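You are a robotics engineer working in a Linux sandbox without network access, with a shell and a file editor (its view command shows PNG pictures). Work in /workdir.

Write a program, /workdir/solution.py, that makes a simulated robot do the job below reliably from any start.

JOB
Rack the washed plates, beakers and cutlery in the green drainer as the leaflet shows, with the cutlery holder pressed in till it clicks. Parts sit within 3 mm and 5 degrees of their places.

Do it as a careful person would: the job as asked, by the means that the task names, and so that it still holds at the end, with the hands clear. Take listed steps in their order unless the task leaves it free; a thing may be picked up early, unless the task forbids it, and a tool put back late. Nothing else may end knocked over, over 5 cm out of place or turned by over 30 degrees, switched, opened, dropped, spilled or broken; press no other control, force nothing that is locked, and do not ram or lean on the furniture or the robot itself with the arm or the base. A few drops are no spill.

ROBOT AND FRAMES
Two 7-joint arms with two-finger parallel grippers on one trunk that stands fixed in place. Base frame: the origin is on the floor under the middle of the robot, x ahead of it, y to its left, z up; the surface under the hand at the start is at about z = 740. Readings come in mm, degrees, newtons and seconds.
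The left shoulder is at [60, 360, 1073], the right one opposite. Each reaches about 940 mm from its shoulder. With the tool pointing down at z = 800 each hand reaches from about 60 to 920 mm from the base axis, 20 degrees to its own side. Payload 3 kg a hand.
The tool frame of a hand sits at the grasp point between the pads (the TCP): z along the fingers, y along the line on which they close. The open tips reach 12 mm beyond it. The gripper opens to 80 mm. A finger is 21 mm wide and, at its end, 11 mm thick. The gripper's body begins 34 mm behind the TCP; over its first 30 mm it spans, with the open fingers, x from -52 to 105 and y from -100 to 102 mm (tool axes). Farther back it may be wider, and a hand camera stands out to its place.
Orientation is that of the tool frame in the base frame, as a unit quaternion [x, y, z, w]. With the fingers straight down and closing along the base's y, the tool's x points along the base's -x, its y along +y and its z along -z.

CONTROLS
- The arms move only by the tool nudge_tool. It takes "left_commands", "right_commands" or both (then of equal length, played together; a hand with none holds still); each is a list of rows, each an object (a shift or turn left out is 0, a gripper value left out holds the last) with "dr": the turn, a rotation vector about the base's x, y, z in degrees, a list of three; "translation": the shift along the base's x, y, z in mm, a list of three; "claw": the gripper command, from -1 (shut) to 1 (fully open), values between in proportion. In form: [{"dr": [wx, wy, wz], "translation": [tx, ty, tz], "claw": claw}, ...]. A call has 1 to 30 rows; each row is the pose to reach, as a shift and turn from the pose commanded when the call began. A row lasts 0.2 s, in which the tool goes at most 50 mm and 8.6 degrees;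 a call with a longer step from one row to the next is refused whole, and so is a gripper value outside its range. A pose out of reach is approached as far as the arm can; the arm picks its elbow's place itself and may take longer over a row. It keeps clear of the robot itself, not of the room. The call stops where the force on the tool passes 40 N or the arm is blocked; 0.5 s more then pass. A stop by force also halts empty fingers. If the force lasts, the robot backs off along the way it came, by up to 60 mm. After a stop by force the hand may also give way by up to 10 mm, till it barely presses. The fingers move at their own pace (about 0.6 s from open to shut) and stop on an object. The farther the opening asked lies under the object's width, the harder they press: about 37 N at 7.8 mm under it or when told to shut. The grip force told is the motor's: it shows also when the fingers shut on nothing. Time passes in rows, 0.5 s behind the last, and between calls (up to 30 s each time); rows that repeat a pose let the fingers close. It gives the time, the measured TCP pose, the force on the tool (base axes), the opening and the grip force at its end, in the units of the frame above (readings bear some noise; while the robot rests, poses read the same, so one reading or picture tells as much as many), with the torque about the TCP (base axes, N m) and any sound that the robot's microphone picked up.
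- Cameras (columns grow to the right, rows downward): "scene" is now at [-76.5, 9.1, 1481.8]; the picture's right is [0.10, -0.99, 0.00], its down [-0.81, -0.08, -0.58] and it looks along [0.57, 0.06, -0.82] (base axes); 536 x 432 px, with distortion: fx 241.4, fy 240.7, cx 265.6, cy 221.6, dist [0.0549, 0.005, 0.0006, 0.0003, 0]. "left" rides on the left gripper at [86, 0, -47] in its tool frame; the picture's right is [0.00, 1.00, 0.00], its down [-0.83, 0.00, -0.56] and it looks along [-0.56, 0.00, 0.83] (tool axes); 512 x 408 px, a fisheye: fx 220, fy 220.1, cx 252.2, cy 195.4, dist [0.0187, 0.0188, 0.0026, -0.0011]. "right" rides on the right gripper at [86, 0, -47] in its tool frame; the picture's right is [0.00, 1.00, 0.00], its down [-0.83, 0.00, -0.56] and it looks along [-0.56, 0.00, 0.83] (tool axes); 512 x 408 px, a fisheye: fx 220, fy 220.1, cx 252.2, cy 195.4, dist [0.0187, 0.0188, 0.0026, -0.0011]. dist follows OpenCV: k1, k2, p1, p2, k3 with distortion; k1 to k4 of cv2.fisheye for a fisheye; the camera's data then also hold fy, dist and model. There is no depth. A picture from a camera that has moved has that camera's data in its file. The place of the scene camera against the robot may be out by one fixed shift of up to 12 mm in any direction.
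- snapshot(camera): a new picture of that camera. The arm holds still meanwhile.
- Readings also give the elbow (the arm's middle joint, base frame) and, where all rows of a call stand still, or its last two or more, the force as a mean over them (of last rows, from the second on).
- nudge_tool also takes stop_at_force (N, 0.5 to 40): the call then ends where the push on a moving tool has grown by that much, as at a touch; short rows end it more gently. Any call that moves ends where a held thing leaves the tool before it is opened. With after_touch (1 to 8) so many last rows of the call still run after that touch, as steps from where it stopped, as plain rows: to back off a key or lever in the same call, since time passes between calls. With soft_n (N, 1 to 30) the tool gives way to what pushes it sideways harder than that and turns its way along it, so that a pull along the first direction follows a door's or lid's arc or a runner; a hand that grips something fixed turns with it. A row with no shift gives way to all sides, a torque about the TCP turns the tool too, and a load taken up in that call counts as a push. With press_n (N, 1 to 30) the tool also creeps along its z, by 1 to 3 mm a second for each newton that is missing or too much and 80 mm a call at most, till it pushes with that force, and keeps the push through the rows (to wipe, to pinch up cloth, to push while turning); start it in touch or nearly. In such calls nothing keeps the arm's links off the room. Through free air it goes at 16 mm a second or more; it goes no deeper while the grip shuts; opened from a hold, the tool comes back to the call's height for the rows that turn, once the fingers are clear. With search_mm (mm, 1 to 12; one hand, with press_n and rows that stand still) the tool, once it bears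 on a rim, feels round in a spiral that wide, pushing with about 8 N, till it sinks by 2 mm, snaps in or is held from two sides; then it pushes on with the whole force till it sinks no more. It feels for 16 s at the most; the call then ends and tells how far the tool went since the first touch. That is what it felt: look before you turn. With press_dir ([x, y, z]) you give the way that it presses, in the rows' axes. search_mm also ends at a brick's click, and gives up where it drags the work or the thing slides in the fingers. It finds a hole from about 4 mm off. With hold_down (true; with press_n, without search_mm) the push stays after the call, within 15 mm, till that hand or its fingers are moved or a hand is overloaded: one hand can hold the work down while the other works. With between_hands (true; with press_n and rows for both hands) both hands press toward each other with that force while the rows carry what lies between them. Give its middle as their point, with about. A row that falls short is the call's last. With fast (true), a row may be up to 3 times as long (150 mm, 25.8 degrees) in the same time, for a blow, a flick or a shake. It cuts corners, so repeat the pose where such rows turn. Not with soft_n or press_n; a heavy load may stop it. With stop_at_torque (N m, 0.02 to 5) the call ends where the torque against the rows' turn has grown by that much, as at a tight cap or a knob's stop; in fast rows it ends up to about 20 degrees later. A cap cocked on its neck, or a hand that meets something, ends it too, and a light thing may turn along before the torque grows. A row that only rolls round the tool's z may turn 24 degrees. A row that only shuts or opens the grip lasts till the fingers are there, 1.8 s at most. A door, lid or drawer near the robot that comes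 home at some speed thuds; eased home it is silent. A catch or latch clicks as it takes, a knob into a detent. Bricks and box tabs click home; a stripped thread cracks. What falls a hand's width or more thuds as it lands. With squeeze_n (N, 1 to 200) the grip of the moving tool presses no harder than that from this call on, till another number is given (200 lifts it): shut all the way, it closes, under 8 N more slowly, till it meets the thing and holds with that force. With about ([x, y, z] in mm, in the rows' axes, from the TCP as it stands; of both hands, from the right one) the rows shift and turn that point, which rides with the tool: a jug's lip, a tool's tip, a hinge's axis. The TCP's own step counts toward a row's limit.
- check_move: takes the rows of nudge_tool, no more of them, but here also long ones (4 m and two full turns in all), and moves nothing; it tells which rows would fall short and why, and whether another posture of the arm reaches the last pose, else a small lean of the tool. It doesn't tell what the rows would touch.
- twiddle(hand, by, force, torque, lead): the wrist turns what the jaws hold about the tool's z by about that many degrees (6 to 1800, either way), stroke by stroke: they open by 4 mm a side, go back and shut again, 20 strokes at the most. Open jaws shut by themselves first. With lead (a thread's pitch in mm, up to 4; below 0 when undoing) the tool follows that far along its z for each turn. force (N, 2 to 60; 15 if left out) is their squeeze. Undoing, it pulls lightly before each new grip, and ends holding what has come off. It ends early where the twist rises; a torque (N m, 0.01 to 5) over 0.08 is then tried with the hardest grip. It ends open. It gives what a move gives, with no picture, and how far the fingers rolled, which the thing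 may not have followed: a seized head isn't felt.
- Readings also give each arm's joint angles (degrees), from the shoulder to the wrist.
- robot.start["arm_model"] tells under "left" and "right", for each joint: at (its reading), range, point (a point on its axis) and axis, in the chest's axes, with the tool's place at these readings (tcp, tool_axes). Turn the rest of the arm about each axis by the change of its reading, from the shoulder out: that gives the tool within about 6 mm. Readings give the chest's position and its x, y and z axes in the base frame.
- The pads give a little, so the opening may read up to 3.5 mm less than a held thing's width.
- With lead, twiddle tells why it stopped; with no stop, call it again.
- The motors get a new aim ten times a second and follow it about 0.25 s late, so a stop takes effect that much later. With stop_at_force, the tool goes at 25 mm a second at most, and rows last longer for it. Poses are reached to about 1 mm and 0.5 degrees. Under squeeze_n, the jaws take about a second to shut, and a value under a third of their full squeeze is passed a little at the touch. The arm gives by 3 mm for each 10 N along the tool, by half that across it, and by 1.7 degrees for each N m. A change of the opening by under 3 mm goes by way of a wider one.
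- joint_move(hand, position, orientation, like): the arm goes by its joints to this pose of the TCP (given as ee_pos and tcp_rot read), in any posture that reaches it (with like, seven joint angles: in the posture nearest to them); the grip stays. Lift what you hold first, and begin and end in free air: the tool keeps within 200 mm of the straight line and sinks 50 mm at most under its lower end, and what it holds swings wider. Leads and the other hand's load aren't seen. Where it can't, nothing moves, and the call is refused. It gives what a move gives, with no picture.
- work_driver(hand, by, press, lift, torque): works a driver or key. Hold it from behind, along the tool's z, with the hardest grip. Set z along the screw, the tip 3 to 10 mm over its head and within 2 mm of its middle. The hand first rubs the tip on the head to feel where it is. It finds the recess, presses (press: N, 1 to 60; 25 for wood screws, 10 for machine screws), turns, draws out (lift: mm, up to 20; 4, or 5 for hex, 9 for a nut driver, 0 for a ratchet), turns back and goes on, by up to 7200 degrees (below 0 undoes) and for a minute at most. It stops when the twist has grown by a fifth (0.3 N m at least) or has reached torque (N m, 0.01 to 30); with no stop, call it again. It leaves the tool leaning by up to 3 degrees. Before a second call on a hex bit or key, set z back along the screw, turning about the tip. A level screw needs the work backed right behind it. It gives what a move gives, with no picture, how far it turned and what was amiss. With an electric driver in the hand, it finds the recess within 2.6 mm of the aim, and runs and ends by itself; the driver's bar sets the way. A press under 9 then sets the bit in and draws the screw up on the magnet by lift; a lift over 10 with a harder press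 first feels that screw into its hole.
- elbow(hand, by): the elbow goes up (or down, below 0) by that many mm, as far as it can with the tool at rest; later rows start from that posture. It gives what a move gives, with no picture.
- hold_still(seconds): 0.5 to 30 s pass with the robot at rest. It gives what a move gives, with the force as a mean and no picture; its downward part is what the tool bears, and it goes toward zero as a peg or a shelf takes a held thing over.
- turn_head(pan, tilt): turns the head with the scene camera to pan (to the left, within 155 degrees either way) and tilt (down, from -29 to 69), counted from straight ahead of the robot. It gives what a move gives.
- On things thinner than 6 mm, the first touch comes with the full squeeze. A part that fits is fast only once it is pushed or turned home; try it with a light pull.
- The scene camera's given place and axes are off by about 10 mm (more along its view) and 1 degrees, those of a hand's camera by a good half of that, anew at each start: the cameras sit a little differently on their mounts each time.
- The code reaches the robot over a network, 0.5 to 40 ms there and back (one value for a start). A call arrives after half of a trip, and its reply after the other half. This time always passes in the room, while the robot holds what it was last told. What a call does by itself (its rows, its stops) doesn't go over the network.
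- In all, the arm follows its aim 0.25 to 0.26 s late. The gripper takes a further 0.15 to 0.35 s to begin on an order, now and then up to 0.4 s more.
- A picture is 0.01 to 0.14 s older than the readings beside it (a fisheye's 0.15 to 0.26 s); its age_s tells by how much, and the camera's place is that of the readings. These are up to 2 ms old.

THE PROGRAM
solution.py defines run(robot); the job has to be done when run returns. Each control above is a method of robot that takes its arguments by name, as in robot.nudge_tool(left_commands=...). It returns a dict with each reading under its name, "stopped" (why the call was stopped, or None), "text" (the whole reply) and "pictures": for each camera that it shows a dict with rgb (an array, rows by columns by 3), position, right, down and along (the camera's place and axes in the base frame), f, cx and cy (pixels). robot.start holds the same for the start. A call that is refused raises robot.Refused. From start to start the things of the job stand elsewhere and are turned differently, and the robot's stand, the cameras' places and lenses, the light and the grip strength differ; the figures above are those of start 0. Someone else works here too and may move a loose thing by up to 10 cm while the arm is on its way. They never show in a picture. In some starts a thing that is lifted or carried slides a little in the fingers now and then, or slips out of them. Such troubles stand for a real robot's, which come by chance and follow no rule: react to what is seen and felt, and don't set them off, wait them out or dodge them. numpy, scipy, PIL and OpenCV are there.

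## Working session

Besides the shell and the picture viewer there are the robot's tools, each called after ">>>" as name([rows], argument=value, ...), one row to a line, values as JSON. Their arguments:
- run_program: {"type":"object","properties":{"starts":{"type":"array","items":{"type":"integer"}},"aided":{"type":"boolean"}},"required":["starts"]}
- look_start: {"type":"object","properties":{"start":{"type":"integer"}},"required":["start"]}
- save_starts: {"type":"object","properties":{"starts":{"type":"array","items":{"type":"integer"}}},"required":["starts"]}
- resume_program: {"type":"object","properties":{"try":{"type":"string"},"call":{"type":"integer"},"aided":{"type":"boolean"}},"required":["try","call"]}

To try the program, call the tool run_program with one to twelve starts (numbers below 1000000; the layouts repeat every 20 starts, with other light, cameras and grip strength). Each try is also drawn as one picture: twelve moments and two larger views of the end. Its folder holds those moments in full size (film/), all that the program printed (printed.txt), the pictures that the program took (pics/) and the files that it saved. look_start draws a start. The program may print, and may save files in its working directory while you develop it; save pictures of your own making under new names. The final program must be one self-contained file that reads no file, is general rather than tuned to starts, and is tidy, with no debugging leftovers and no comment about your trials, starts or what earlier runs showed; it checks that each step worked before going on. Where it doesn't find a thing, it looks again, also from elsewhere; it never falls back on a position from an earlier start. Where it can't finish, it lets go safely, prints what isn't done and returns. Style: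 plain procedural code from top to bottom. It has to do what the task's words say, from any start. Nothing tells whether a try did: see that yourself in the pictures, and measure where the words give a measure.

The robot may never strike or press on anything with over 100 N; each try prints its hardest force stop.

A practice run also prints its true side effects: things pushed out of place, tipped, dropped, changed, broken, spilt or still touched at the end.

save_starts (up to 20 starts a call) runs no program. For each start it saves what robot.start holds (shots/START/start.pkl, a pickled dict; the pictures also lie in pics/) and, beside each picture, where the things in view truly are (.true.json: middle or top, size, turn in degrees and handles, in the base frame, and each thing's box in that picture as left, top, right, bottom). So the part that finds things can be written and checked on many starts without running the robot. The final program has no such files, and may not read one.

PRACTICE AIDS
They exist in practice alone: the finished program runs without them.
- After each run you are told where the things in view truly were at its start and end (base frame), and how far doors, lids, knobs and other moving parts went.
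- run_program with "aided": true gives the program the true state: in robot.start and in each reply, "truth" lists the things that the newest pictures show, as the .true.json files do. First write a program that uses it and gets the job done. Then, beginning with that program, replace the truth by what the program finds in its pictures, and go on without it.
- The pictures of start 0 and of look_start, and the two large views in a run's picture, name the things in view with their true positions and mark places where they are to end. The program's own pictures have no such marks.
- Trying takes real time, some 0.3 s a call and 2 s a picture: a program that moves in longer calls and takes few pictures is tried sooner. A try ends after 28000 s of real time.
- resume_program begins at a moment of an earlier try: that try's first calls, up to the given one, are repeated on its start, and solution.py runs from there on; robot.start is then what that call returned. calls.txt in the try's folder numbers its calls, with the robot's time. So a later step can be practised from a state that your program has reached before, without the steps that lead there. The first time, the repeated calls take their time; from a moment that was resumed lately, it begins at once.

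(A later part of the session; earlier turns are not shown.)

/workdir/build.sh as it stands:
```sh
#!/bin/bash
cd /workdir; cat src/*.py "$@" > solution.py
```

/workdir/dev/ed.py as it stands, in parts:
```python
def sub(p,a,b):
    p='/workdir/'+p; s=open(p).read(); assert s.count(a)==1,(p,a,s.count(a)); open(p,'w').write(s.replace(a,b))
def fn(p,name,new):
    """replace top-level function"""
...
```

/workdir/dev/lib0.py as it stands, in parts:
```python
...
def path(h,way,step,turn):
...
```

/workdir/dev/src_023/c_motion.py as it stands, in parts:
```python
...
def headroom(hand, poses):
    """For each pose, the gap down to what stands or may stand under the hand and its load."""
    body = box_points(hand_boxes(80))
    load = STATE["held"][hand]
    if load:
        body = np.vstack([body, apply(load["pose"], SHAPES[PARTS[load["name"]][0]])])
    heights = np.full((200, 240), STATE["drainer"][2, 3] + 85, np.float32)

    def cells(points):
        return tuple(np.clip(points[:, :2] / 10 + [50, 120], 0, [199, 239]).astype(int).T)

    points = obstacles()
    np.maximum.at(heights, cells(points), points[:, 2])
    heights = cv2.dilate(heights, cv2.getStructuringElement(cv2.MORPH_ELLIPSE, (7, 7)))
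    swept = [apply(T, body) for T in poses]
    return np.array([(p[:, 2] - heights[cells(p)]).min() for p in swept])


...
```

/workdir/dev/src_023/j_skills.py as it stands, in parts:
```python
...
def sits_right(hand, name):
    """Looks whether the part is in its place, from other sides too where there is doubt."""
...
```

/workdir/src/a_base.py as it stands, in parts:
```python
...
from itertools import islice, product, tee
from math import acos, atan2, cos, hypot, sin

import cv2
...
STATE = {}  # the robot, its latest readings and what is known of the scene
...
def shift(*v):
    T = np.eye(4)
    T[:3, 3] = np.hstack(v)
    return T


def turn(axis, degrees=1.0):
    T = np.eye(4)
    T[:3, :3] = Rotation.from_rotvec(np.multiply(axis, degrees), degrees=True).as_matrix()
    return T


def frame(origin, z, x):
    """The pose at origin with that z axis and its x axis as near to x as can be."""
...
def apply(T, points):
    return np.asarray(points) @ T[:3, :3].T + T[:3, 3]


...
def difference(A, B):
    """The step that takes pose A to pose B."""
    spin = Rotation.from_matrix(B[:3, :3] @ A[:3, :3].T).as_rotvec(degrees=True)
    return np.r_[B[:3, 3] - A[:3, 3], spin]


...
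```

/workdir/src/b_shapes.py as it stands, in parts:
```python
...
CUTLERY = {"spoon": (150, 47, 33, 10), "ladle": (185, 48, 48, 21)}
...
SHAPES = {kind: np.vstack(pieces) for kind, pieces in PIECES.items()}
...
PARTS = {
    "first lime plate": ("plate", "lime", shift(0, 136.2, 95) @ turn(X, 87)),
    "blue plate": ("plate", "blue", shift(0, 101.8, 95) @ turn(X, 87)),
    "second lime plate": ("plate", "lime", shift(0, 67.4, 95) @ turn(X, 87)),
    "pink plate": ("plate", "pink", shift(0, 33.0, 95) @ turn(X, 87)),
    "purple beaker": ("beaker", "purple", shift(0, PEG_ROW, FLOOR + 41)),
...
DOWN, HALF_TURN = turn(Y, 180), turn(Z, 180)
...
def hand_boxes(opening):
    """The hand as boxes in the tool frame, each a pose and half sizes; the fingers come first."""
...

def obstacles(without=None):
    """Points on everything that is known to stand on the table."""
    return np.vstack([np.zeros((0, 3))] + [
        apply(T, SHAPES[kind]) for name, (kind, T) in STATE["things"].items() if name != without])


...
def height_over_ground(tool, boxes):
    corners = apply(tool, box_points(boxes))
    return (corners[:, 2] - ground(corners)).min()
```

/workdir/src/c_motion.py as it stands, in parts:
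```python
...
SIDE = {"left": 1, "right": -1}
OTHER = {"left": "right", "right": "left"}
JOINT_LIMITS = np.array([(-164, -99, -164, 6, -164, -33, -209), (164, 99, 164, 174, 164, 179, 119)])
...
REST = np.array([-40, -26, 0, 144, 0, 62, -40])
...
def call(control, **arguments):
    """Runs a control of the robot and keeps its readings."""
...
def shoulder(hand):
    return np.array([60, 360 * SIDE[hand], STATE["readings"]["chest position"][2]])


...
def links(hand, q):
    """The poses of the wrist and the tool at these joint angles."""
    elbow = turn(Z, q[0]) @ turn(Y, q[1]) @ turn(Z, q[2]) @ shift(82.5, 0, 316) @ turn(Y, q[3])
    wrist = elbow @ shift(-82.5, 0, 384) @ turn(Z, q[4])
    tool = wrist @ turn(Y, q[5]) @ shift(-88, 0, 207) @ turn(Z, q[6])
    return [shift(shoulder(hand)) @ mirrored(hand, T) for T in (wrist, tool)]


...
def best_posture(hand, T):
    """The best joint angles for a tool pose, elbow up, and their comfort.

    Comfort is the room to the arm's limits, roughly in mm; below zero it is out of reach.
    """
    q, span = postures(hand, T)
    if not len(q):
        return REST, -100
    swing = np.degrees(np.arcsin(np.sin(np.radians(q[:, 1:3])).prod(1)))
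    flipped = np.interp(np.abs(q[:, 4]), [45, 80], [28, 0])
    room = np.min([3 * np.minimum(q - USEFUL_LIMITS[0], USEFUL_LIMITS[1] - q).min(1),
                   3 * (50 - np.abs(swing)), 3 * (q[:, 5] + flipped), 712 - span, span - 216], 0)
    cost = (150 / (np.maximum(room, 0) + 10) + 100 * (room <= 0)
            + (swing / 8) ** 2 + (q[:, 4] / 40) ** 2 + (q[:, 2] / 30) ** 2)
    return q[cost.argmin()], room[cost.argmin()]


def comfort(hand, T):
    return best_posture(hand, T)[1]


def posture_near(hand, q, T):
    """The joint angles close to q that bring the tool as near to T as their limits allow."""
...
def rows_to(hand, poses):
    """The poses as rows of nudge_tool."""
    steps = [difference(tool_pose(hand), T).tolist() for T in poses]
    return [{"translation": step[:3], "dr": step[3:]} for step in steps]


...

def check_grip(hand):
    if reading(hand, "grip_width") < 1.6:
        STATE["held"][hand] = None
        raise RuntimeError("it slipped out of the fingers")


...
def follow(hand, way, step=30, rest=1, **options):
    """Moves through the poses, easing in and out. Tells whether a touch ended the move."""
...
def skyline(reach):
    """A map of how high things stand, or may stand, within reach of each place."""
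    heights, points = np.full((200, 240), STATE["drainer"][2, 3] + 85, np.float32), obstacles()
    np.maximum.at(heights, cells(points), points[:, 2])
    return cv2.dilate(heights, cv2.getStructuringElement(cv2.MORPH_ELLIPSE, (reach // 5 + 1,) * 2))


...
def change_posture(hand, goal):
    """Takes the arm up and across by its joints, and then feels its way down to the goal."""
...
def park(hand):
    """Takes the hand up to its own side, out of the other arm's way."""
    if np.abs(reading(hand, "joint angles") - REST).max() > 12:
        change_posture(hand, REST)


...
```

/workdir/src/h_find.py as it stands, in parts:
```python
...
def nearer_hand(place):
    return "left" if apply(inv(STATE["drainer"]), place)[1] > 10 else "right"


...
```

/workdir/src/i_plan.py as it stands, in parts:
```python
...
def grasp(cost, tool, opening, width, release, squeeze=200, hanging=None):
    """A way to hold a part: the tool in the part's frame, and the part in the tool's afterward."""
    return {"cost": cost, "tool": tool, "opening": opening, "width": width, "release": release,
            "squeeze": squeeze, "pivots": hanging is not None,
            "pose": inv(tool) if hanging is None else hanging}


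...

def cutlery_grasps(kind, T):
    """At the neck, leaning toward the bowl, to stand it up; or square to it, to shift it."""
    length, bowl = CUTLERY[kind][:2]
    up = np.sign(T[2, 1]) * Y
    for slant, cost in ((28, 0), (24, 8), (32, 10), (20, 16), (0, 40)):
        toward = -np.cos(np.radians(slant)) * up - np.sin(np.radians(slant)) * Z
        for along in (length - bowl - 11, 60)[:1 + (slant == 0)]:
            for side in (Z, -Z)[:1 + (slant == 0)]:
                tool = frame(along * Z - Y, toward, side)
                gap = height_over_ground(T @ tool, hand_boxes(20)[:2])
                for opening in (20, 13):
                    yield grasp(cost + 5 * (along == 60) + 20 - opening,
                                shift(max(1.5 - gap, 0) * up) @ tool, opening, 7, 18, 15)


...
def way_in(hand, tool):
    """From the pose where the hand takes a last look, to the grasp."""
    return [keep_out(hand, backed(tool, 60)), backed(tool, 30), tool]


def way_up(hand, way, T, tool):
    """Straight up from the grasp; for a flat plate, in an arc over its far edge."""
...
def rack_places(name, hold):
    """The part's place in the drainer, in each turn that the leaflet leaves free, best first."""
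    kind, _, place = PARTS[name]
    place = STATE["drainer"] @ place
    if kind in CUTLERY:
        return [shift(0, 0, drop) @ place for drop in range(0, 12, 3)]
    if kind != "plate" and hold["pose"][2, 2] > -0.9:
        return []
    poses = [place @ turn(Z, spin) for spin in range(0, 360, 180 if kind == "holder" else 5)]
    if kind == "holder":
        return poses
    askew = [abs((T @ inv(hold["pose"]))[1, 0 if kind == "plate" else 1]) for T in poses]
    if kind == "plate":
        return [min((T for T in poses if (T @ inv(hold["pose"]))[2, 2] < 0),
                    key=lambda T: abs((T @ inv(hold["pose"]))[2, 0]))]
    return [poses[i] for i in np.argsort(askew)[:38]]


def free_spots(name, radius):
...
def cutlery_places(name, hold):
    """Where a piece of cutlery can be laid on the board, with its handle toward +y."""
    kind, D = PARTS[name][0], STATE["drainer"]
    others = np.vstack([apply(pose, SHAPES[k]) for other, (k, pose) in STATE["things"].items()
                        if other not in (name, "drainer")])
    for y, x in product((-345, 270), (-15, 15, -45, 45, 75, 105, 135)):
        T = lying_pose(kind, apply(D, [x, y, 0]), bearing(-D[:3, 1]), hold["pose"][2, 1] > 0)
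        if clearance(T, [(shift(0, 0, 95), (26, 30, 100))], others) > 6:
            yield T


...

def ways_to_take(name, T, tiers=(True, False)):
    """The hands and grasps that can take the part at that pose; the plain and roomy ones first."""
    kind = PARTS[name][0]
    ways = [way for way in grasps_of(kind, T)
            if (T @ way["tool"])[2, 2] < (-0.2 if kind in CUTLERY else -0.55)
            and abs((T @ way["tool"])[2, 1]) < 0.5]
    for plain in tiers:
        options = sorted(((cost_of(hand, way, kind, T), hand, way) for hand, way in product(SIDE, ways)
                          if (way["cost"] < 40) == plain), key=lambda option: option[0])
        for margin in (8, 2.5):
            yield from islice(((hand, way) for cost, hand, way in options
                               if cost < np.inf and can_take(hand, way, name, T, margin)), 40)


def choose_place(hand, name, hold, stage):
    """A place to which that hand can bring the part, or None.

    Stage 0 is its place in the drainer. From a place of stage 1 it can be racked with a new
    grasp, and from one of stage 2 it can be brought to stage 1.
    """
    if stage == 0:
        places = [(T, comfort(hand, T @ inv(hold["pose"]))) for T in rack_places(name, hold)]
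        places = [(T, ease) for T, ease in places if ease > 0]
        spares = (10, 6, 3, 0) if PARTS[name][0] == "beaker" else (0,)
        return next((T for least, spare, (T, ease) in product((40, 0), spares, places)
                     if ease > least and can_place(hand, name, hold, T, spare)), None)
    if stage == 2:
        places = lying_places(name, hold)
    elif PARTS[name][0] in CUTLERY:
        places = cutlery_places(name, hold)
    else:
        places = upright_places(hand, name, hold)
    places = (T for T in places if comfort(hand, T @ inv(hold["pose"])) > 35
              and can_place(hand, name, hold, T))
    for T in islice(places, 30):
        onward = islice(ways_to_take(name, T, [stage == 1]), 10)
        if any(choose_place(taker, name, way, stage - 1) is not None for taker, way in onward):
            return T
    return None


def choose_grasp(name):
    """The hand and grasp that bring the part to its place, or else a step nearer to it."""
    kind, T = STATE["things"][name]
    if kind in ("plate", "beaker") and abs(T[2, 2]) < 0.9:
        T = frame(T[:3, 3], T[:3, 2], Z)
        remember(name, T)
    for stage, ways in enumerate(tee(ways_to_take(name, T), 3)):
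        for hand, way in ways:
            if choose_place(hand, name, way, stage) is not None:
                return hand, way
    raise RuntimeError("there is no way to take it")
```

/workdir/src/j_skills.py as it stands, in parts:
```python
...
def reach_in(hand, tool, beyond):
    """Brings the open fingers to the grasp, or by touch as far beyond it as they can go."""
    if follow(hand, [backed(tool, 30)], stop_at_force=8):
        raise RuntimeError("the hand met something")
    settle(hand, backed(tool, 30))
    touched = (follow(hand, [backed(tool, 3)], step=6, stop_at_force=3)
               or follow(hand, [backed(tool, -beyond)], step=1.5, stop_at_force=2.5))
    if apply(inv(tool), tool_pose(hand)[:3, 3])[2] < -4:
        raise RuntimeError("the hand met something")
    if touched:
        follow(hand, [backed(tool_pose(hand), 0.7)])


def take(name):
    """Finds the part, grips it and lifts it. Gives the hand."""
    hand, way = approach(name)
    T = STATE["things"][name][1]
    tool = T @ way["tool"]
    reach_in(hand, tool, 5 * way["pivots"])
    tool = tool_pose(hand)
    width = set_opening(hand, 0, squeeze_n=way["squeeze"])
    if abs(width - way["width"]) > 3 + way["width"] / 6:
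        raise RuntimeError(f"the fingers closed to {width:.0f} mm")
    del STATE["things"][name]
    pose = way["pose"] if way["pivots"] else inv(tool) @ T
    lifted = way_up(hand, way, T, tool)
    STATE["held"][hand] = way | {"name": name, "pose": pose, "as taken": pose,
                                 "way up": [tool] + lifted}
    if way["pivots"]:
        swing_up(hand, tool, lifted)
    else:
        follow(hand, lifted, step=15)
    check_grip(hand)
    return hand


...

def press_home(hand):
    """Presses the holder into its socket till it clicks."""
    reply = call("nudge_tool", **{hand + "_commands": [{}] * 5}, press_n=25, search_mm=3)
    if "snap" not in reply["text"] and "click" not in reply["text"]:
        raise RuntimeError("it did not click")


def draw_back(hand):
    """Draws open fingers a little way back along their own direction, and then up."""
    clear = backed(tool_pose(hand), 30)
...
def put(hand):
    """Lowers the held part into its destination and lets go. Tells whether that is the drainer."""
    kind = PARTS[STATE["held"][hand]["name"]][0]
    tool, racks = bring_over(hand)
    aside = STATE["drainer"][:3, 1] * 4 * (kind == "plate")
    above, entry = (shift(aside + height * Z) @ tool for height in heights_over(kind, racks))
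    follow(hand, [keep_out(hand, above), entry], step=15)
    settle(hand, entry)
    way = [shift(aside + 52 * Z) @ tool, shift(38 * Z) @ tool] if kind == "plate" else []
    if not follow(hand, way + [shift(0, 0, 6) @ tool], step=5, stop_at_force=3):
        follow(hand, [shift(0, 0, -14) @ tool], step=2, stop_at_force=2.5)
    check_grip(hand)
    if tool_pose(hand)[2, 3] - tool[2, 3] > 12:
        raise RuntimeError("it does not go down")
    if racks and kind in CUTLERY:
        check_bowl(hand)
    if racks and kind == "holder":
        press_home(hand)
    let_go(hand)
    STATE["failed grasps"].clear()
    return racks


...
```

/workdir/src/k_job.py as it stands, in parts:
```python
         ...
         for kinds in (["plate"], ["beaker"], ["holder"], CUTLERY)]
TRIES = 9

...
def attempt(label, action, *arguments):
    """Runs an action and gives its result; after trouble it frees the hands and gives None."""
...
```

```bash
cd /workdir && cat src/f_parts.py src/g_cutlery.py; cat dev/mkresume.py dev/sum.py dev/fin.py
```

```text
# ---------------------------------------------------------------- seeing coloured parts

def twins(name):
    """The poses of the other known parts that look like this one."""
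    return [T for other, (_, T) in STATE["things"].items()
            if other != name and PARTS.get(other, ())[:2] == PARTS[name][:2]]


def patches(view, name):
    """The contours of the patches that have the part's colour, its known twin left out."""
    kind, colour, _ = PARTS[name]
    mask = cv2.morphologyEx(np.uint8(colour_mask(view, colour)), cv2.MORPH_CLOSE,
                            np.ones((3, 3), np.uint8))
    mask[cover(view, [apply(T, piece) for T in twins(name) for piece in HULLS[kind]])] = 0
    contours = cv2.findContours(mask, cv2.RETR_EXTERNAL, cv2.CHAIN_APPROX_NONE)[0]
    return [contour[:, 0] for contour in contours if len(contour) > 16]


def sightings(view, name):
    """Places on the table where a patch of the part's colour is big enough; biggest first."""
    found = []
    for contour in patches(view, name):
        flat = on_level(view, contour, STATE["drainer"][2, 3] + 25)
        moments = cv2.moments(flat[:, :2].astype(np.float32))
        if 1000 < moments["m00"] < 50000:
            place = np.r_[moments["m10"], moments["m01"], 0] / moments["m00"] + flat[0, 2] * Z
            local = apply(inv(STATE["drainer"]), place)
            if -300 < local[0] < 450 and -680 < local[1] < 750:
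                found.append((moments["m00"], place))
    return [place for _, place in sorted(found, key=lambda item: -item[0])]


def outline(view, name, middle, slack):
    """The eye, and rays and outward normals along the edge of the part's colour near a place."""
    eye = camera_pose(view)[:3, 3]
    radius = np.linalg.norm(SHAPES[PARTS[name][0]], axis=1).max() + slack
    points, normals = [np.zeros((0, 2))], [np.zeros((0, 2))]
    close = [c for c in patches(view, name)
             if np.linalg.norm(np.cross(rays(view, c), middle - eye), axis=1).min() < radius]
    for contour in close:
        if cv2.contourArea(contour) > 0.12 * max(map(cv2.contourArea, close)):
            along = gaussian_filter1d(contour.astype(float), 2.5, axis=0, order=1, mode="wrap")
            points.append(contour)
            normals.append(unit(along)[:, ::-1] * [-1, 1])
    points, normals = np.vstack(points), np.vstack(normals)
    keep = np.flatnonzero(np.linalg.norm(np.cross(rays(view, points), middle - eye), axis=1) < radius)
    keep = keep[::len(keep) // 200 + 1]
    pixels, scores = find_edges(view, view["rgb"], points[keep] + 0.5 * normals[keep],
                                normals[keep], 2, colour_step)
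    for other, (kind, T) in STATE["things"].items():
        if other != name and other in PARTS and kind not in CUTLERY and len(pixels):
            scores *= np.abs(silhouette_gaps(kind, T, eye, rays(view, pixels))[0] - 1) > 3
    pixels, normals = pixels[scores > 2], normals[keep][scores > 2]
    d = rays(view, pixels)
    edge = np.cross(d, rays(view, pixels + normals[:, ::-1] * [1, -1]))
    outward = unit(edge * np.sign((edge * (rays(view, pixels + normals) - d)).sum(1))[:, None])
    return eye, d, outward


def silhouette_gaps(kind, T, eye, d):
    """How far each ray passes outside the part, with the normal and the point it passes."""
    sight = frame(eye, T[:3, 3] - eye, [0.36, 0.48, 0.8])
    seen = d @ sight[:3, :3]
    seen = seen[:, :2] / np.maximum(seen[:, 2:], 0.05)
    options = []
    for piece in HULLS[kind]:
        points = apply(inv(sight) @ T, piece)
        flat = points[:, :2] / np.maximum(points[:, 2:], 5)
        ends = cv2.convexHull(flat.astype(np.float32), returnPoints=False)[:, 0]
        ends = np.column_stack([ends, np.roll(ends, -1)])
        start, run = flat[ends[:, 0]], flat[ends[:, 1]] - flat[ends[:, 0]]
        out = unit(run)[:, ::-1] * [1, -1]
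        k = (seen @ out.T - (start * out).sum(1)).argmax(1)
        share = np.clip(((seen - start[k]) * run[k]).sum(1) / ((run[k] ** 2).sum(1) + 1e-12), 0, 1)
        contact = points[ends[k, 0]] + (points[ends[k, 1]] - points[ends[k, 0]]) * share[:, None]
        normal = unit(np.column_stack([out[k], -(start[k] * out[k]).sum(1)])) @ sight[:3, :3].T
        gap = (normal * d).sum(1) * np.linalg.norm(contact, axis=1)
        options.append(np.column_stack([gap, normal, apply(sight, contact)]))
    options = np.array(options)
    best = options[options[..., 0].argmin(0), np.arange(len(d))]
    return best[:, 0], best[:, 1:4], best[:, 4:]


def improve(T, gaps, normals, points, weights, stiffness, anchor):
    """The pose after the small move that best closes gaps along the normals at points of it.

    A spring of that stiffness draws it toward the anchor.
    """
    J = np.column_stack([normals, np.cross(points - T[:3, 3], normals) * np.pi / 180])
    return moved(T, np.linalg.solve(J.T @ (J * weights[:, None]) + stiffness * np.eye(6),
                                    J.T @ (gaps * weights) + stiffness * difference(T, anchor)))


def sinkage(kind, T):
    """How far the part's lowest point lies under the board or table, and that point."""
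    points = apply(T, SHAPES[kind])
    depths = ground(points) - points[:, 2]
    return depths.max(), points[depths.argmax()]


def fit_shape(kind, T, outlines, resting, spring=0.0, scales=(12, 8, 5, 3, 2, 1, 1, 0.7, 0.7)):
    """Moves the part till its silhouettes lie on the outlines; a spring may hold it back.

    Gives its pose and the share that fits of the outline that fits worst.
    """
    if min(len(d) for _, d, _ in outlines) < 15:
        return T, 0
    start, outward = T, np.vstack([normals for _, _, normals in outlines])
    for scale in scales:
        terms = [silhouette_gaps(kind, T, eye, d) for eye, d, _ in outlines]
        gaps, normals, points = map(np.concatenate, zip(*terms))
        weights = ((normals * outward).sum(1) > 0.6) / (1 + (gaps / scale) ** 2) ** 1.5
        if resting:
            depth, lowest = sinkage(kind, T)
            gaps, normals, points = np.r_[gaps, depth], np.r_[normals, [Z]], np.r_[points, [lowest]]
            weights = np.r_[weights, 8 / (1 + (depth / (3 * scale)) ** 2)]
        T = improve(T, gaps, normals, points, weights, *((spring, start) if spring else (0.05, T)))
    return T, min(np.mean(np.exp(-0.5 * (silhouette_gaps(kind, T, eye, d)[0] / 1.2) ** 2))
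                  for eye, d, _ in outlines)


def guesses(kind, place):
    """The ways in which a part may rest at a place."""
    tilts = {"plate": {0: 360, 180: 360, 35: 90, 80: 60}, "holder": {0: 30, 90: 30},
             "beaker": {0: 360, 180: 360, 50: 60, 94: 45}}[kind]
    poses = [shift(place) @ turn(Z, yaw) @ turn(X, tilt) for tilt, spacing in tilts.items()
             for yaw in range(0, 180 if (kind, tilt) == ("holder", 0) else 360, spacing)]
    return [shift(0, 0, sinkage(kind, T)[0]) @ T for T in poses]


def unlikeliness(kind, T):
    """A handicap for poses that hover, sink in or stand higher than they need to."""
    height = T[2, 3] - ground(T[:3, 3])
    return np.clip(abs(sinkage(kind, T)[0]) - 3, 0, 20) / 100 + min(height, 30) / 300


def fit_part(name, view, place):
    """The best pose of a coloured part near a place, and how well the view bears it out."""
    kind, _, own_place = PARTS[name]
    eye, d, outward = outline(view, name, place, 25)
    fits = [fit_shape(kind, T, [(eye, d[::3], outward[::3])], True)
            for T in guesses(kind, place) + [STATE["drainer"] @ own_place]]
    T = min(fits, key=lambda fit: unlikeliness(kind, fit[0]) - fit[1])[0]
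    return fit_shape(kind, T, [outline(view, name, T[:3, 3], 8)], True)

# ---------------------------------------------------------------- seeing cutlery

# How readily a piece shifts and turns: on the board, between the pads and in a cup.
SLIDING = [3, 3, 0.2, 0.1, 0.1, 2]
SWINGING = [1.5, 0.5, 0.7, 0.3, 2, 0.3]
LEANING = [1, 1, 0.2, 2, 2, 5]


def log_colours(view):
    if "log" not in view:
        view["log"] = np.log(view["rgb"] + 20.0)
    return view["log"]


def any_step(profiles):
    return np.sqrt((step_down(profiles) ** 2).mean(2))


def edge_field(image):
    """Sharp edges as complex numbers, up to 1 in size, at twice the angle of their normals."""
    slopes = [np.gradient(cv2.GaussianBlur(image, (0, 0), blur), axis=(0, 1)) for blur in (0.7, 3)]
    fine, soft = [((down + 1j * right) ** 2).mean(2) for down, right in slopes]
    sharp = np.maximum(np.abs(fine) ** 0.5 - np.abs(soft) ** 0.5, 0)
    return fine / (np.abs(fine) + 1e-12) * sharp / (sharp + 0.006)


def visible(view):
    """The mask of the pixels that show the scene."""
    if "visible" not in view:
        rows, columns = view["rgb"].shape[:2]
        grid = np.stack(np.meshgrid(np.arange(1, columns, 3), np.arange(1, rows, 3)), axis=-1)
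        coarse = np.uint8(in_sight(view, grid.reshape(-1, 2)).reshape(grid.shape[:2]))
        view["visible"] = cv2.resize(cv2.erode(coarse, None), (columns, rows))
    return view["visible"]


def outline_scores(view, kind, poses):
    """For each pose, how well the handle and, above all, the whole rim lie along edges."""
    if "edges" not in view:
        view["edges"] = edge_field(log_colours(view)) * visible(view)
    fits = []
    for points in OUTLINES[kind]:
        pixels = project(view, points @ poses[:, :3, :3].transpose(0, 2, 1) + poses[:, None, :3, 3])
        across = unit(np.gradient(pixels, axis=1)) @ [1, -1j]
        edges = sample(view["edges"].real, pixels) + 1j * sample(view["edges"].imag, pixels)
        fits.append((edges * across.conj() ** 2).real)
    rim = np.sort(fits[1].reshape(len(poses), 8, -1).mean(2))[:, :5].mean(1)
    return np.cbrt(np.maximum(fits[0].mean(1), 0.02) * np.maximum(rim, 0.02) ** 2)


def cutlery_edges(kind, T, eye):
    """Points on the handle's sides and round the bowl's silhouette, and the direction there."""
    bowl = apply(T, PIECES[kind][1])
    sight = inv(frame(eye, bowl.mean(0) - eye, [0.36, 0.48, 0.8]))
    flat = apply(sight, bowl)[:, :2] / apply(sight, bowl)[:, 2:]
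    ends = cv2.convexHull(flat.astype(np.float32), returnPoints=False)[:, 0]
    ends = np.r_[ends, ends[0]]
    run = np.r_[0, np.cumsum(np.linalg.norm(np.diff(flat[ends], axis=0), axis=1))]
    rim = np.column_stack([np.interp(np.linspace(0, run[-1], 48), run, c) for c in bowl[ends].T])
    handle = apply(T, OUTLINES[kind][0])
    shown = [cv2.pointPolygonTest(flat[ends].astype(np.float32), p[:2] / p[2], False) < 0
             for p in apply(sight, handle)]
    return (np.vstack([handle[shown], rim]),
            unit(np.vstack([np.gradient(handle, axis=0)[shown], np.gradient(rim, axis=0)])))


def fit_cutlery(kind, T, views, pivot, play, reaches=(6, 4, 3, 2, 2)):
    """Moves a piece till its silhouette lies on edges; gives its pose and the worst view's share.

    play tells how readily it shifts along and turns about the axes of the pivot.
    """
    start, motion = inv(pivot) @ T, np.eye(4)
    for reach in reaches:
        terms, shares = [], []
        for view in views:
            eye = camera_pose(view)[:3, 3]
            points, along = cutlery_edges(kind, T, eye)
            pixels, across = project_edges(view, points, along / 10)
            found, steps = find_edges(view, log_colours(view), pixels, across, reach, any_step)
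            normals = unit(np.cross(rays(view, found), along))
            weights = steps ** 2 / (steps ** 2 + 0.03 ** 2)
            weights /= 1 + (2 * np.linalg.norm(found - pixels, axis=1) / reach) ** 2
            terms.append(((normals * (eye - points)).sum(1), normals @ pivot[:3, :3],
                          apply(inv(pivot), points), weights))
            shares.append(weights.sum() / max(in_sight(view, pixels).sum(), 30))
        motion = improve(motion, *map(np.concatenate, zip(*terms)), 1 / np.square(play), np.eye(4))
        T = pivot @ motion @ start
    return T, min(shares)


def lying_pose(kind, bowl, heading, turned_over=False):
    """A piece that lies with its bowl at a place, and its handle on whatever is under it."""
    length, bowl_length, _, depth = CUTLERY[kind]
    T = shift(bowl[:2], ground(bowl) + depth * (not turned_over)) @ turn(Z, heading)
    back = np.arange(length - bowl_length / 2, 45, -3)
    fall = np.min((T[2, 3] - 2 * (not turned_over) - ground(apply(T, -back[:, None] * X))) / back)
    return (T @ turn(Y, 90 - np.degrees(np.arctan(fall))) @ shift(0, 0, -back[0])
            @ turn(Z, -90 if turned_over else 90))


def bowl_of(kind, T):
    return apply(T, (CUTLERY[kind][0] - CUTLERY[kind][1] / 2) * Z)


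def fit_lying(kind, T, views):
    """Fits a piece that lies on the board or table: hollow up, unless it is clearly turned over."""
    bowl, fits = bowl_of(kind, T), []
    for turned_over in (False, True):
        level = bowl_of(kind, lying_pose(kind, bowl, 0, turned_over))[2]
        place = on_level(views[0], project(views[0], bowl), level)
        for change in (0, -3, 3, -6, 6):
            start = lying_pose(kind, place, bearing(T[:3, 2]) + change, turned_over)
            pose, share = fit_cutlery(kind, start, views, shift(place), SLIDING)
            score = np.mean([outline_scores(view, kind, pose[None]) for view in views])
            fits.append((share + score - 0.12 * turned_over, pose, share))
    return max(fits, key=lambda fit: fit[0])[1:]


def fit_standing(kind, T, view):
    """Fits a piece that stands in a cup at about that pose; gives its pose and its score."""
    foot = shift(T[:3, 3])
    starts = np.array([moved(T, np.r_[0, 0, 0, lean, side, 0]) @ turn(Z, twist)
                       for lean, side, twist in product((0, 2, 4), (0, 3, -3), (0, 15, -15))])
    poses = np.array([fit_cutlery(kind, start, [view], foot, LEANING)[0]
                      for start in starts[np.argsort(-outline_scores(view, kind, starts))[:5]]])
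    scores = outline_scores(view, kind, poses)
    return poses[scores.argmax()], scores.max()


def spot_cutlery(view, middle):
    """The pieces that lie within some 200 mm of a place: score, kind and pose; best first."""
    _, saturation, value = hsv(view).transpose(2, 0, 1)
    steel = cv2.blur(np.float32((saturation < 0.17) & (value > 0.12)), (9, 9)) * visible(view)
    found = []
    for kind, (length, bowl_length, _, depth) in CUTLERY.items():
        level = np.r_[middle[:2], STATE["drainer"][2, 3] + depth]
        image, grid = top_view(view, log_colours(view), level, 432, 1.5)
        rim = (OUTLINES[kind][1] - (length - bowl_length / 2) * Z)[:, [2, 0, 1]]
        weights = -(unit(np.gradient(rim, axis=0)) @ [1, 1j, 0]) ** 2 / len(rim)
        scores = match_maps(edge_field(image), grid, rim, weights, range(0, 180, 15), True).max(0)
        scores *= top_view(view, steel, level, 432, 1.5)[0] > 0.7
        x, y, _ = apply(inv(STATE["drainer"]), grid).transpose(2, 0, 1)
        scores *= (x > -220) & ((np.abs(x) > 135) | (np.abs(y) > 180))
        peaks = (scores == maximum_filter(scores, 9)) & (scores > 0.3)
        for bowl in grid[peaks][np.argsort(-scores[peaks])[:5]]:
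            poses = np.array([lying_pose(kind, bowl, heading) for heading in np.arange(0, 360, 1.5)])
            T = poses[outline_scores(view, kind, poses).argmax()]
            T = fit_cutlery(kind, T, [view], shift(bowl), SLIDING)[0]
            found.append((outline_scores(view, kind, T[None])[0], kind, T))
    pieces = []
    for score, kind, T in sorted(found, key=lambda piece: -piece[0]):
        if all(np.linalg.norm((apply(other, SHAPES[k]) - bowl_of(kind, T))[:, :2], axis=1).min() > 12
               for _, k, other in pieces):
            pieces.append((score, kind, T))
    return pieces
"""python dev/mkresume.py RUN CALL [last part name] -> builds solution.py resuming from state_CALL.pkl"""
import sys, glob, base64, zlib, pickle, subprocess
d=glob.glob(f'/workdir/runs/{sys.argv[1]}*')[0]; n=int(sys.argv[2])
st=pickle.load(open(f'{d}/state_{n}.pkl','rb'))
open('/workdir/dev/resume.py','w').write(f'''
import base64, zlib
STOP = {sys.argv[3] if len(sys.argv)>3 else None!r}
def survey():
    st = pickle.loads(zlib.decompress(base64.b64decode({base64.b64encode(zlib.compress(pickle.dumps(st)))!r})))
    rd = st.pop('readings'); rd.update(STATE['readings']); STATE.update(st); STATE['readings'] = rd; LOG.extend([None] * {n})
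_rack2 = rack
def rack(name):
    if STOP in STATE['racked']: return False
    return name in STATE['racked'] or _rack2(name)
''')
subprocess.run(['/workdir/build.sh','dev/hook.py','dev/resume.py'])
print('resume', d.split('/')[-1], n, sorted(st['racked']))
import sys,glob,pickle,re,os,numpy as np
from collections import Counter
for d in sorted(sum((glob.glob(f'/workdir/runs/{a}*') for a in sys.argv[1:]),[])):
    if not os.path.exists(d+'/dev.txt'): print(d,'no dev.txt'); continue
    tr=Counter(re.sub(r'\(.*','',l.strip())[:70] for l in open(d+'/dev.txt') if not l.startswith((' ','==','drainer')))
    out=''
    if os.path.exists(d+'/end.pkl'):
        E=pickle.load(open(d+'/end.pkl','rb')); D=[t for t in E if t['name']=='dish drainer']
        if D:
            D=np.array(D[0]['centre'])
            out=' '.join(f"{t['name'].split()[-1][0]}({t['centre'][0]-D[0]:.0f},{t['centre'][1]-D[1]:.0f})t{t['tilt']}y{t['yaw']:.0f}" for t in E if t['name'] in ('rice spoon','small ladle') and t['centre'][2]>800)
            out+=' P'+','.join(str(t['tilt']) for t in E if t['name']=='small plate')
    print(d.split('/')[-1],out,'|','; '.join(f"{k}{' x%d'%n if n>1 else ''}" for k,n in tr.items()))
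"""true final places relative to the drainer, from the log"""
import sys,glob,pickle,numpy as np
for d in sorted(sum((glob.glob(f'/workdir/runs/{a}*') for a in sys.argv[1:]),[])):
    try: L=pickle.load(open(d+'/log.pkl','rb'))
    except Exception as e: continue
    D=[t for l in L for t in l['truth'] or [] if t['name']=='dish drainer']
    if not D: continue
    D=np.array(D[-1]['centre']); E=L[-1]['truth']; g=lambda n,k:sorted([t for t in E if t['name']==n],key=k)
    rel=lambda t:np.array(t['centre'])-[D[0],D[1],750]
    print(d[-7:],'B',' '.join('(%d,%d,%d)t%d'%(*(rel(t)-[x,-50,61]),t['tilt']) for t,x in zip(g('beaker',lambda t:-t['centre'][0]),(73,0,-73))),
      'P',' '.join('(%d,%d)t%d'%(*(rel(t)-[0,136.2-34.4*i,95]).round()[:2],t['tilt']) for i,t in enumerate(g('small plate',lambda t:-t['centre'][1]))),
      'H',' '.join('(%d,%d,%d)t%d'%(*(rel(t)-[0,-132,57]),t['tilt']) for t in g('cutlery holder',lambda t:0)),
      'C',' '.join('(%d,%d)t%d'%(*rel(t)[:2],t['tilt']) for t in g('rice spoon',lambda t:-t['centre'][0])+g('small ladle',lambda t:0)))
```

```bash
cd /workdir && cp -r src dev/src_034 && cat > /tmp/e1.py <<'EOF'
import sys; sys.path.insert(0,'/workdir/dev')
from ed import *
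sub('src/a_base.py','from math import acos, atan2, cos, hypot, sin\n','')
fn('src/a_base.py','near_to','')
fn('src/b_shapes.py','obstacles','''
def obstacles(*without):
    """Points on everything that is known to stand on the table."""
    return np.vstack([np.zeros((0, 3))] + [
        apply(T, SHAPES[kind]) for name, (kind, T) in STATE["things"].items()
        if name not in without])
''')
for a,b in (('136.2','136'),('101.8','102'),('67.4','68'),('33.0','34')):
    sub('src/b_shapes.py',f'shift(0, {a}, 95) @ turn(X, 87)',f'shift(0, {b}, 95) @ turn(X, 86)')
sub('src/c_motion.py','''    heights, points = np.full((200, 240), STATE["drainer"][2, 3] + 85, np.float32), obstacles()
''','''    heights = np.full((200, 240), STATE["drainer"][2, 3] + 85, np.float32)
    points = obstacles("left pedestal", "right pedestal")
''')
sub('src/c_motion.py','''    cost = (150 / (np.maximum''','''    room = np.minimum(room, np.hypot(*(apply(T, -207 * Z) - shoulder(OTHER[hand]))[:2]) - 300)
    cost = (150 / (np.maximum''')
fn('src/c_motion.py','travel','''
def posture_for(hand, way):
    """Joint angles for the way's first pose, from which the arm can follow the rest."""
    for anchor in np.argsort([comfort(hand, T) for T in way]):
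        q = best_posture(hand, way[anchor])[0]
        if abs(q[1]) < 8:  # the first and third joint then turn about nearly the same axis
            q = np.r_[q[0] + q[2], q[1], 0, q[3:]]
        chain = [posture_near(hand, q, way[anchor])]
        for T in way[:anchor][::-1]:
            chain.insert(0, posture_near(hand, chain[0], T))
        for T in way[anchor + 1:]:
            chain.append(posture_near(hand, chain[-1], T))
        errors = [np.linalg.norm(difference(links(hand, q)[1], T)) for q, T in zip(chain, way)]
        if max(errors) < 3 and np.all((chain > JOINT_LIMITS[0] + 3) & (chain < JOINT_LIMITS[1] - 3)):
            return chain[0]
    raise RuntimeError(f"the {hand} arm has no posture for that")


def travel(hand, way):
    """Brings the hand to the way's first pose, in a posture in which it can follow the rest."""
    q = posture_for(hand, way)
    park(OTHER[hand])
    change_posture(hand, q)
    if way[1:]:
        verdict = call("check_move", **{hand + "_commands": rows_to(hand, way[1:])})["text"]
        if "every row is in reach" not in verdict:
            raise RuntimeError(f"the {hand} arm cannot go on from there")
''')
fn('src/i_plan.py','cutlery_grasps','''
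def cutlery_grasps(kind, T):
    """At the neck, leaning toward the bowl, to stand it up; or along the handle, to shift it."""
    neck, up = CUTLERY[kind][0] - CUTLERY[kind][1] - 11, np.sign(T[2, 1]) * Y
    holds = [(cost, neck, slant, Z) for slant, cost in ((28, 0), (24, 8), (32, 10), (20, 16))]
    holds += [(40 + (neck - along) / 8 - slant / 3, along, slant, side)
              for along, slant, side in product((neck, 80, 60, 40), (0, -15, -30), (Z, -Z))]
    for cost, along, slant, side in holds:
        toward = -np.cos(np.radians(slant)) * up - np.sin(np.radians(slant)) * Z
        tool = frame(along * Z - Y, toward, side)
        gap = height_over_ground(T @ tool, hand_boxes(20)[:2])
        for opening in (20, 13):
            yield grasp(cost + 20 - opening, shift(max(1.5 - gap, 0) * up) @ tool, opening, 7, 18, 15)
''')
sub('src/i_plan.py','''    poses = [place @ turn(Z, spin) for spin in range(0, 360, 180 if kind == "holder" else 5)]
    if kind == "holder":
        return poses
    askew = [abs((T @ inv(hold["pose"]))[1, 0 if kind == "plate" else 1]) for T in poses]
    if kind == "plate":
        return [min((T for T in poses if (T @ inv(hold["pose"]))[2, 2] < 0),
                    key=lambda T: abs((T @ inv(hold["pose"]))[2, 0]))]
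    return [poses[i] for i in np.argsort(askew)[:38]]
''','''    if kind == "holder":
        return [place, place @ HALF_TURN]
    if kind == "plate":  # it passes the dividers upright, and leans back once it is let go
        place = shift(-2 * STATE["drainer"][:3, 1]) @ place @ turn(X, 3)
    poses, tool = [place @ turn(Z, spin) for spin in range(0, 360, 5)], inv(hold["pose"])
    if kind == "plate":
        return [min((T for T in poses if (T @ tool)[2, 2] < 0), key=lambda T: abs((T @ tool)[2, 0]))]
    return sorted(poses, key=lambda T: abs((T @ tool)[1, 1]))[:38]
''')
sub('src/i_plan.py','''    kind, D = PARTS[name][0], STATE["drainer"]
    others = np.vstack([apply(pose, SHAPES[k]) for other, (k, pose) in STATE["things"].items()
                        if other not in (name, "drainer")])
''','''    kind, D, others = PARTS[name][0], STATE["drainer"], obstacles(name, "drainer")
''')
fn('src/i_plan.py','cost_of','''
def cost_of(hand, way, kind, T, least):
    """How poor a way to take a part at that pose is; endless if it has not that least comfort."""
    tool = T @ way["tool"]
    q, ease = best_posture(hand, tool)
    if ease <= least:
        return np.inf
    poses = way_in(hand, tool)[:2] + way_up(hand, way, T, tool)[-1:]
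    others, eases = zip(*(best_posture(hand, pose) for pose in poses))
    ease, swing = min(ease, *eases), np.abs(others - q)[:, 4:].max()
    if ease <= least:
        return np.inf
    failures = sum(np.exp(-np.linalg.norm(difference(tool, tried)) / 30)
                   for taker, tried in STATE["failed grasps"] if taker == hand)
    crossing = (hand != nearer_hand(T[:3, 3])) * max(30, abs(T[1, 3]) / 4)
    return (way["cost"] + 2 * max(30 - ease, 0) + 25 * failures + crossing + swing / 5
            + np.abs(q[4:] - REST[4:]).sum() / 20 + 60 * abs(tool[2, 1]) * (kind == "beaker"))
''')
sub('src/i_plan.py','def ways_to_take(name, T, tiers=(True, False)):','def ways_to_take(name, T, least, tiers=(True, False)):')
sub('src/i_plan.py','''        options = sorted(((cost_of(hand, way, kind, T), hand, way) for hand, way in product(SIDE, ways)
                          if (way["cost"] < 40) == plain), key=lambda option: option[0])
''','''        options = [(cost_of(hand, way, kind, T, least), hand, way)
                   for hand, way in product(SIDE, ways) if (way["cost"] < 40) == plain]
        options.sort(key=lambda option: option[0])
''')
sub('src/i_plan.py','ways_to_take(name, T, [stage == 1])','ways_to_take(name, T, 30, [stage == 1])')
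sub('src/i_plan.py','''    for stage, ways in enumerate(tee(ways_to_take(name, T), 3)):
        for hand, way in ways:
            if choose_place(hand, name, way, stage) is not None:
                return hand, way
''','''    for least, stages in ((30, 2), (0, 3)):
        for stage, ways in enumerate(tee(ways_to_take(name, T, least), stages)):
            for hand, way in ways:
                if choose_place(hand, name, way, stage) is not None:
                    return hand, way
''')
sub('src/j_skills.py','step=6, stop_at_force=3)','step=6, stop_at_force=5)')
sub('src/j_skills.py','''    """Finds the part, grips it and lifts it. Gives the hand."""''','''    """Finds the part, grips it and lifts it."""''')
sub('src/j_skills.py','''    check_grip(hand)
    return hand
''','''    check_grip(hand)
''')
fn('src/j_skills.py','press_home','''
def press_home(hand):
    """Presses the holder into its socket till it clicks; if need be, it feels for the way in."""
    for search in ({}, {"search_mm": 3}):
        text = call("nudge_tool", **{hand + "_commands": [{}] * 8}, press_n=28, **search)["text"]
        if "snap" in text or "click" in text:
            return
    raise RuntimeError("it did not click")
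''')
sub('src/j_skills.py','''    if not follow(hand, way + [shift(0, 0, 6) @ tool], step=5, stop_at_force=3):
        follow(hand, [shift(0, 0, -14) @ tool], step=2, stop_at_force=2.5)
''','''    graze, touch = (6, 4) if kind == "plate" else (3.5, 2.5)
    if not follow(hand, way + [shift(0, 0, 6) @ tool], step=5, stop_at_force=graze):
        follow(hand, [shift(0, 0, -14) @ tool], step=2, stop_at_force=touch)
''')
fn('src/k_job.py','rack','''
def rack(name):
    """Takes a part and puts it down, in the drainer if it can. Tells whether it sits there."""
    attempt(name, take, name)
    for hand, _ in product(SIDE, range(1 if PARTS[name][0] in CUTLERY else 3)):
        if STATE["held"][hand] and attempt(name, put, hand):
            return sits_right(hand, name, [])
    return False
''')
sub('src/k_job.py','TRIES = 9','TRIES = 12')
EOF
python /tmp/e1.py && ./build.sh dev/hook.py && cat dev/off.py | head -30 && (timeout 550 python dev/plantest.py "[0,5,8,10,19]" > /tmp/p1.txt 2>&1 & timeout 550 python dev/plantest.py "[17,11,13,18,2,6]" > /tmp/p2.txt 2>&1; wait; cat /tmp/p1.txt /tmp/p2.txt)
```

```text
"""offline access to the program"""
import glob, pickle, json, sys, time
exec(''.join(open(f).read() for f in sorted(glob.glob('/workdir/src/*.py'))))
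np.set_printoptions(precision=2,suppress=True,linewidth=170)
def reset(D=(455,25,750)):
    STATE.clear(); STATE.update(readings={'chest position':[0,0,1073]},mounts={h:CAMERA_MOUNT for h in SIDE},gains={},drainer=shift(D),things={},held={h:None for h in SIDE})
def old(run):
    out=[]
    for s in pickle.load(open(f'/workdir/runs/{run}/shots.pkl','rb')):
        s['camera']=h=s['cam']
        if h in SIDE:
            T=shift(s['rd'][h+'_ee_pos']); T[:3,:3]=Rotation.from_quat(s['rd'][h+'_tcp_rot']).as_matrix(); s['tool']=T; s['opening']=s['rd'][h+'_grip_width']
        out.append(s)
    return out
def save(im,name='s'): cv2.imwrite(f'/workdir/dev/v/{name}.png',np.ascontiguousarray(im[:,:,::-1]))
def tile(ims, cols):
    ims=list(ims)
    while len(ims)%cols: ims.append(np.zeros_like(ims[0]))
    return np.vstack([np.hstack(ims[i:i+cols]) for i in range(0,len(ims),cols)])
reset()
def views(run):
    V=pickle.load(open(glob.glob(f'/workdir/runs/{run}*/views.pkl')[0],'rb'))
    return V
def restore(v):
    STATE.update(mounts=dict(v['mounts']),drainer=v['drainer'],gains=dict(v['gains']),things=dict(v['things']),held=dict(v['held']))
def label(im,t,sc=1):
    im=cv2.resize(im,(int(512*sc),int(408*sc)),interpolation=cv2.INTER_CUBIC if sc>1 else cv2.INTER_AREA); cv2.putText(im,t,(4,14),0,.45,(255,255,0),1); return im
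def setup(run):
    V=views(run); reset(); STATE['drainer']=spot_drainer(V[1],V[1]['tool'][:2,3]); ok=calibrate(V[1:8]); balance_white(V[1]); balance_white(V[5]); balance_white(V[0])
    print(run,ok,STATE['drainer'][:3,3],round(bearing(STATE['drainer'][:3,0]),2),[difference(CAMERA_MOUNT,STATE['mounts'][h]).round(1) for h in SIDE]); return V
0 pL0/27/146 pL0/147/149 pL0/148/147 pL0/124/147 bR47/144/148>(12s) bR0/48/148 bR0/146/148 bR0/147/128 hR0/119/125 sR0/63/147 sR0/37/133 ladle:FAIL there is no way to take it(5s) [ 227. -722.  795.] [ 712.  722. 1382.]
5 pL0/123/149 pL0/147/144 pL0/146/150 pL0/74/146 purple beaker:FAIL there is no way to take it(5s) bR0/145/149 bR0/149/95 hR0/148/121 sR0/126/141 sR0/74/143 lR0/32/144 [ 221. -722.  821.] [ 773.  722. 1380.]
8 pL0/62/95 pL0/145/111 pL0/146/130 pL0/137/146 bR0/147/147 bR0/148/148 bR0/89/94 hR0/149/149 sR0/36/133 sR0/55/68 lR8/16/108 [ 222. -722.  821.] [ 724.  856. 1379.]
10 first lime plate:FAIL the left arm has no posture for that(3s) pL0/147/139 pL0/146/125 pL0/132/146 bR0/76/150 bR0/148/147 bR0/149/132 hR0/148/149 sR0/63/146 sR0/51/98 ladle:FAIL the right arm has no posture for that(2s) [ 230. -722.  821.] [ 731.  746. 1380.]
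19 first lime plate:FAIL the left arm has no posture for that(3s) pL0/146/149 pL0/146/147 pL0/88/147 bR0/108/148 bR57/135/128>(5s) bR0/147/148 bL0/146/42 hR0/101/125 sR0/63/147 sR0/37/133 ladle:FAIL there is no way to take it(5s) [ 181. -722.  752.] [ 745.  757. 1369.]
17 pL0/113/148 pL0/148/148 pL0/146/145 pL0/147/149 bR0/132/148 bR0/147/148 orange beaker:FAIL there is no way to take it(5s) hR60/126/123> hR45/89/143> hR0/127/149 sR0/116/140 sR0/87/142 lR0/52/148 [ 195. -722.  794.] [ 777.  722. 1381.]
11 pL0/130/148 pL0/145/148 pL0/127/145 pL0/140/149 bR0/128/148 bR0/146/148 bR0/71/148 hR0/144/149 sR0/116/140 sR0/87/142 lR0/52/148 [ 253. -722.  821.] [ 817.  726. 1381.]
13 pL0/131/148 pL0/107/149 pL0/148/144 pL0/147/148 bR0/146/147 bR0/150/146 bR0/118/150 hR50/26/139> hR0/91/147 sR0/99/107 sR0/63/142 lR0/33/147 [ 253. -722.  796.] [ 783.  803. 1382.]
18 pL0/92/148 pL0/146/149 pL0/145/146 pL0/147/147 bR0/148/148 bR0/146/146 bR57/93/67>(7s) bR0/114/148 hR0/150/147 sR0/70/140 sR0/72/137 lR0/28/148(5s) [ 253. -722.  752.] [ 832.  722. 1381.]
2 pL0/91/148 pL0/145/149 pL0/146/146 pL0/146/147 bR57/56/139>(4s) bR0/88/148 bR0/148/146 bR0/75/148 hR0/150/147 sR0/70/140 sR0/72/137 lR0/28/148(5s) [ 240. -722.  752.] [ 793.  780. 1382.]
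6 pL0/90/148 pL0/137/149 pL0/146/146 pL0/147/147 bR57/114/88>(4s) bR0/149/148 bR53/110/78>(11s) bR57/50/139>(5s) bR0/88/146 bR0/135/148 hR0/149/147 sR0/70/140 sR0/72/137 lR0/28/148(4s) [ 253. -722.  752.] [ 792.  794. 1382.]
```

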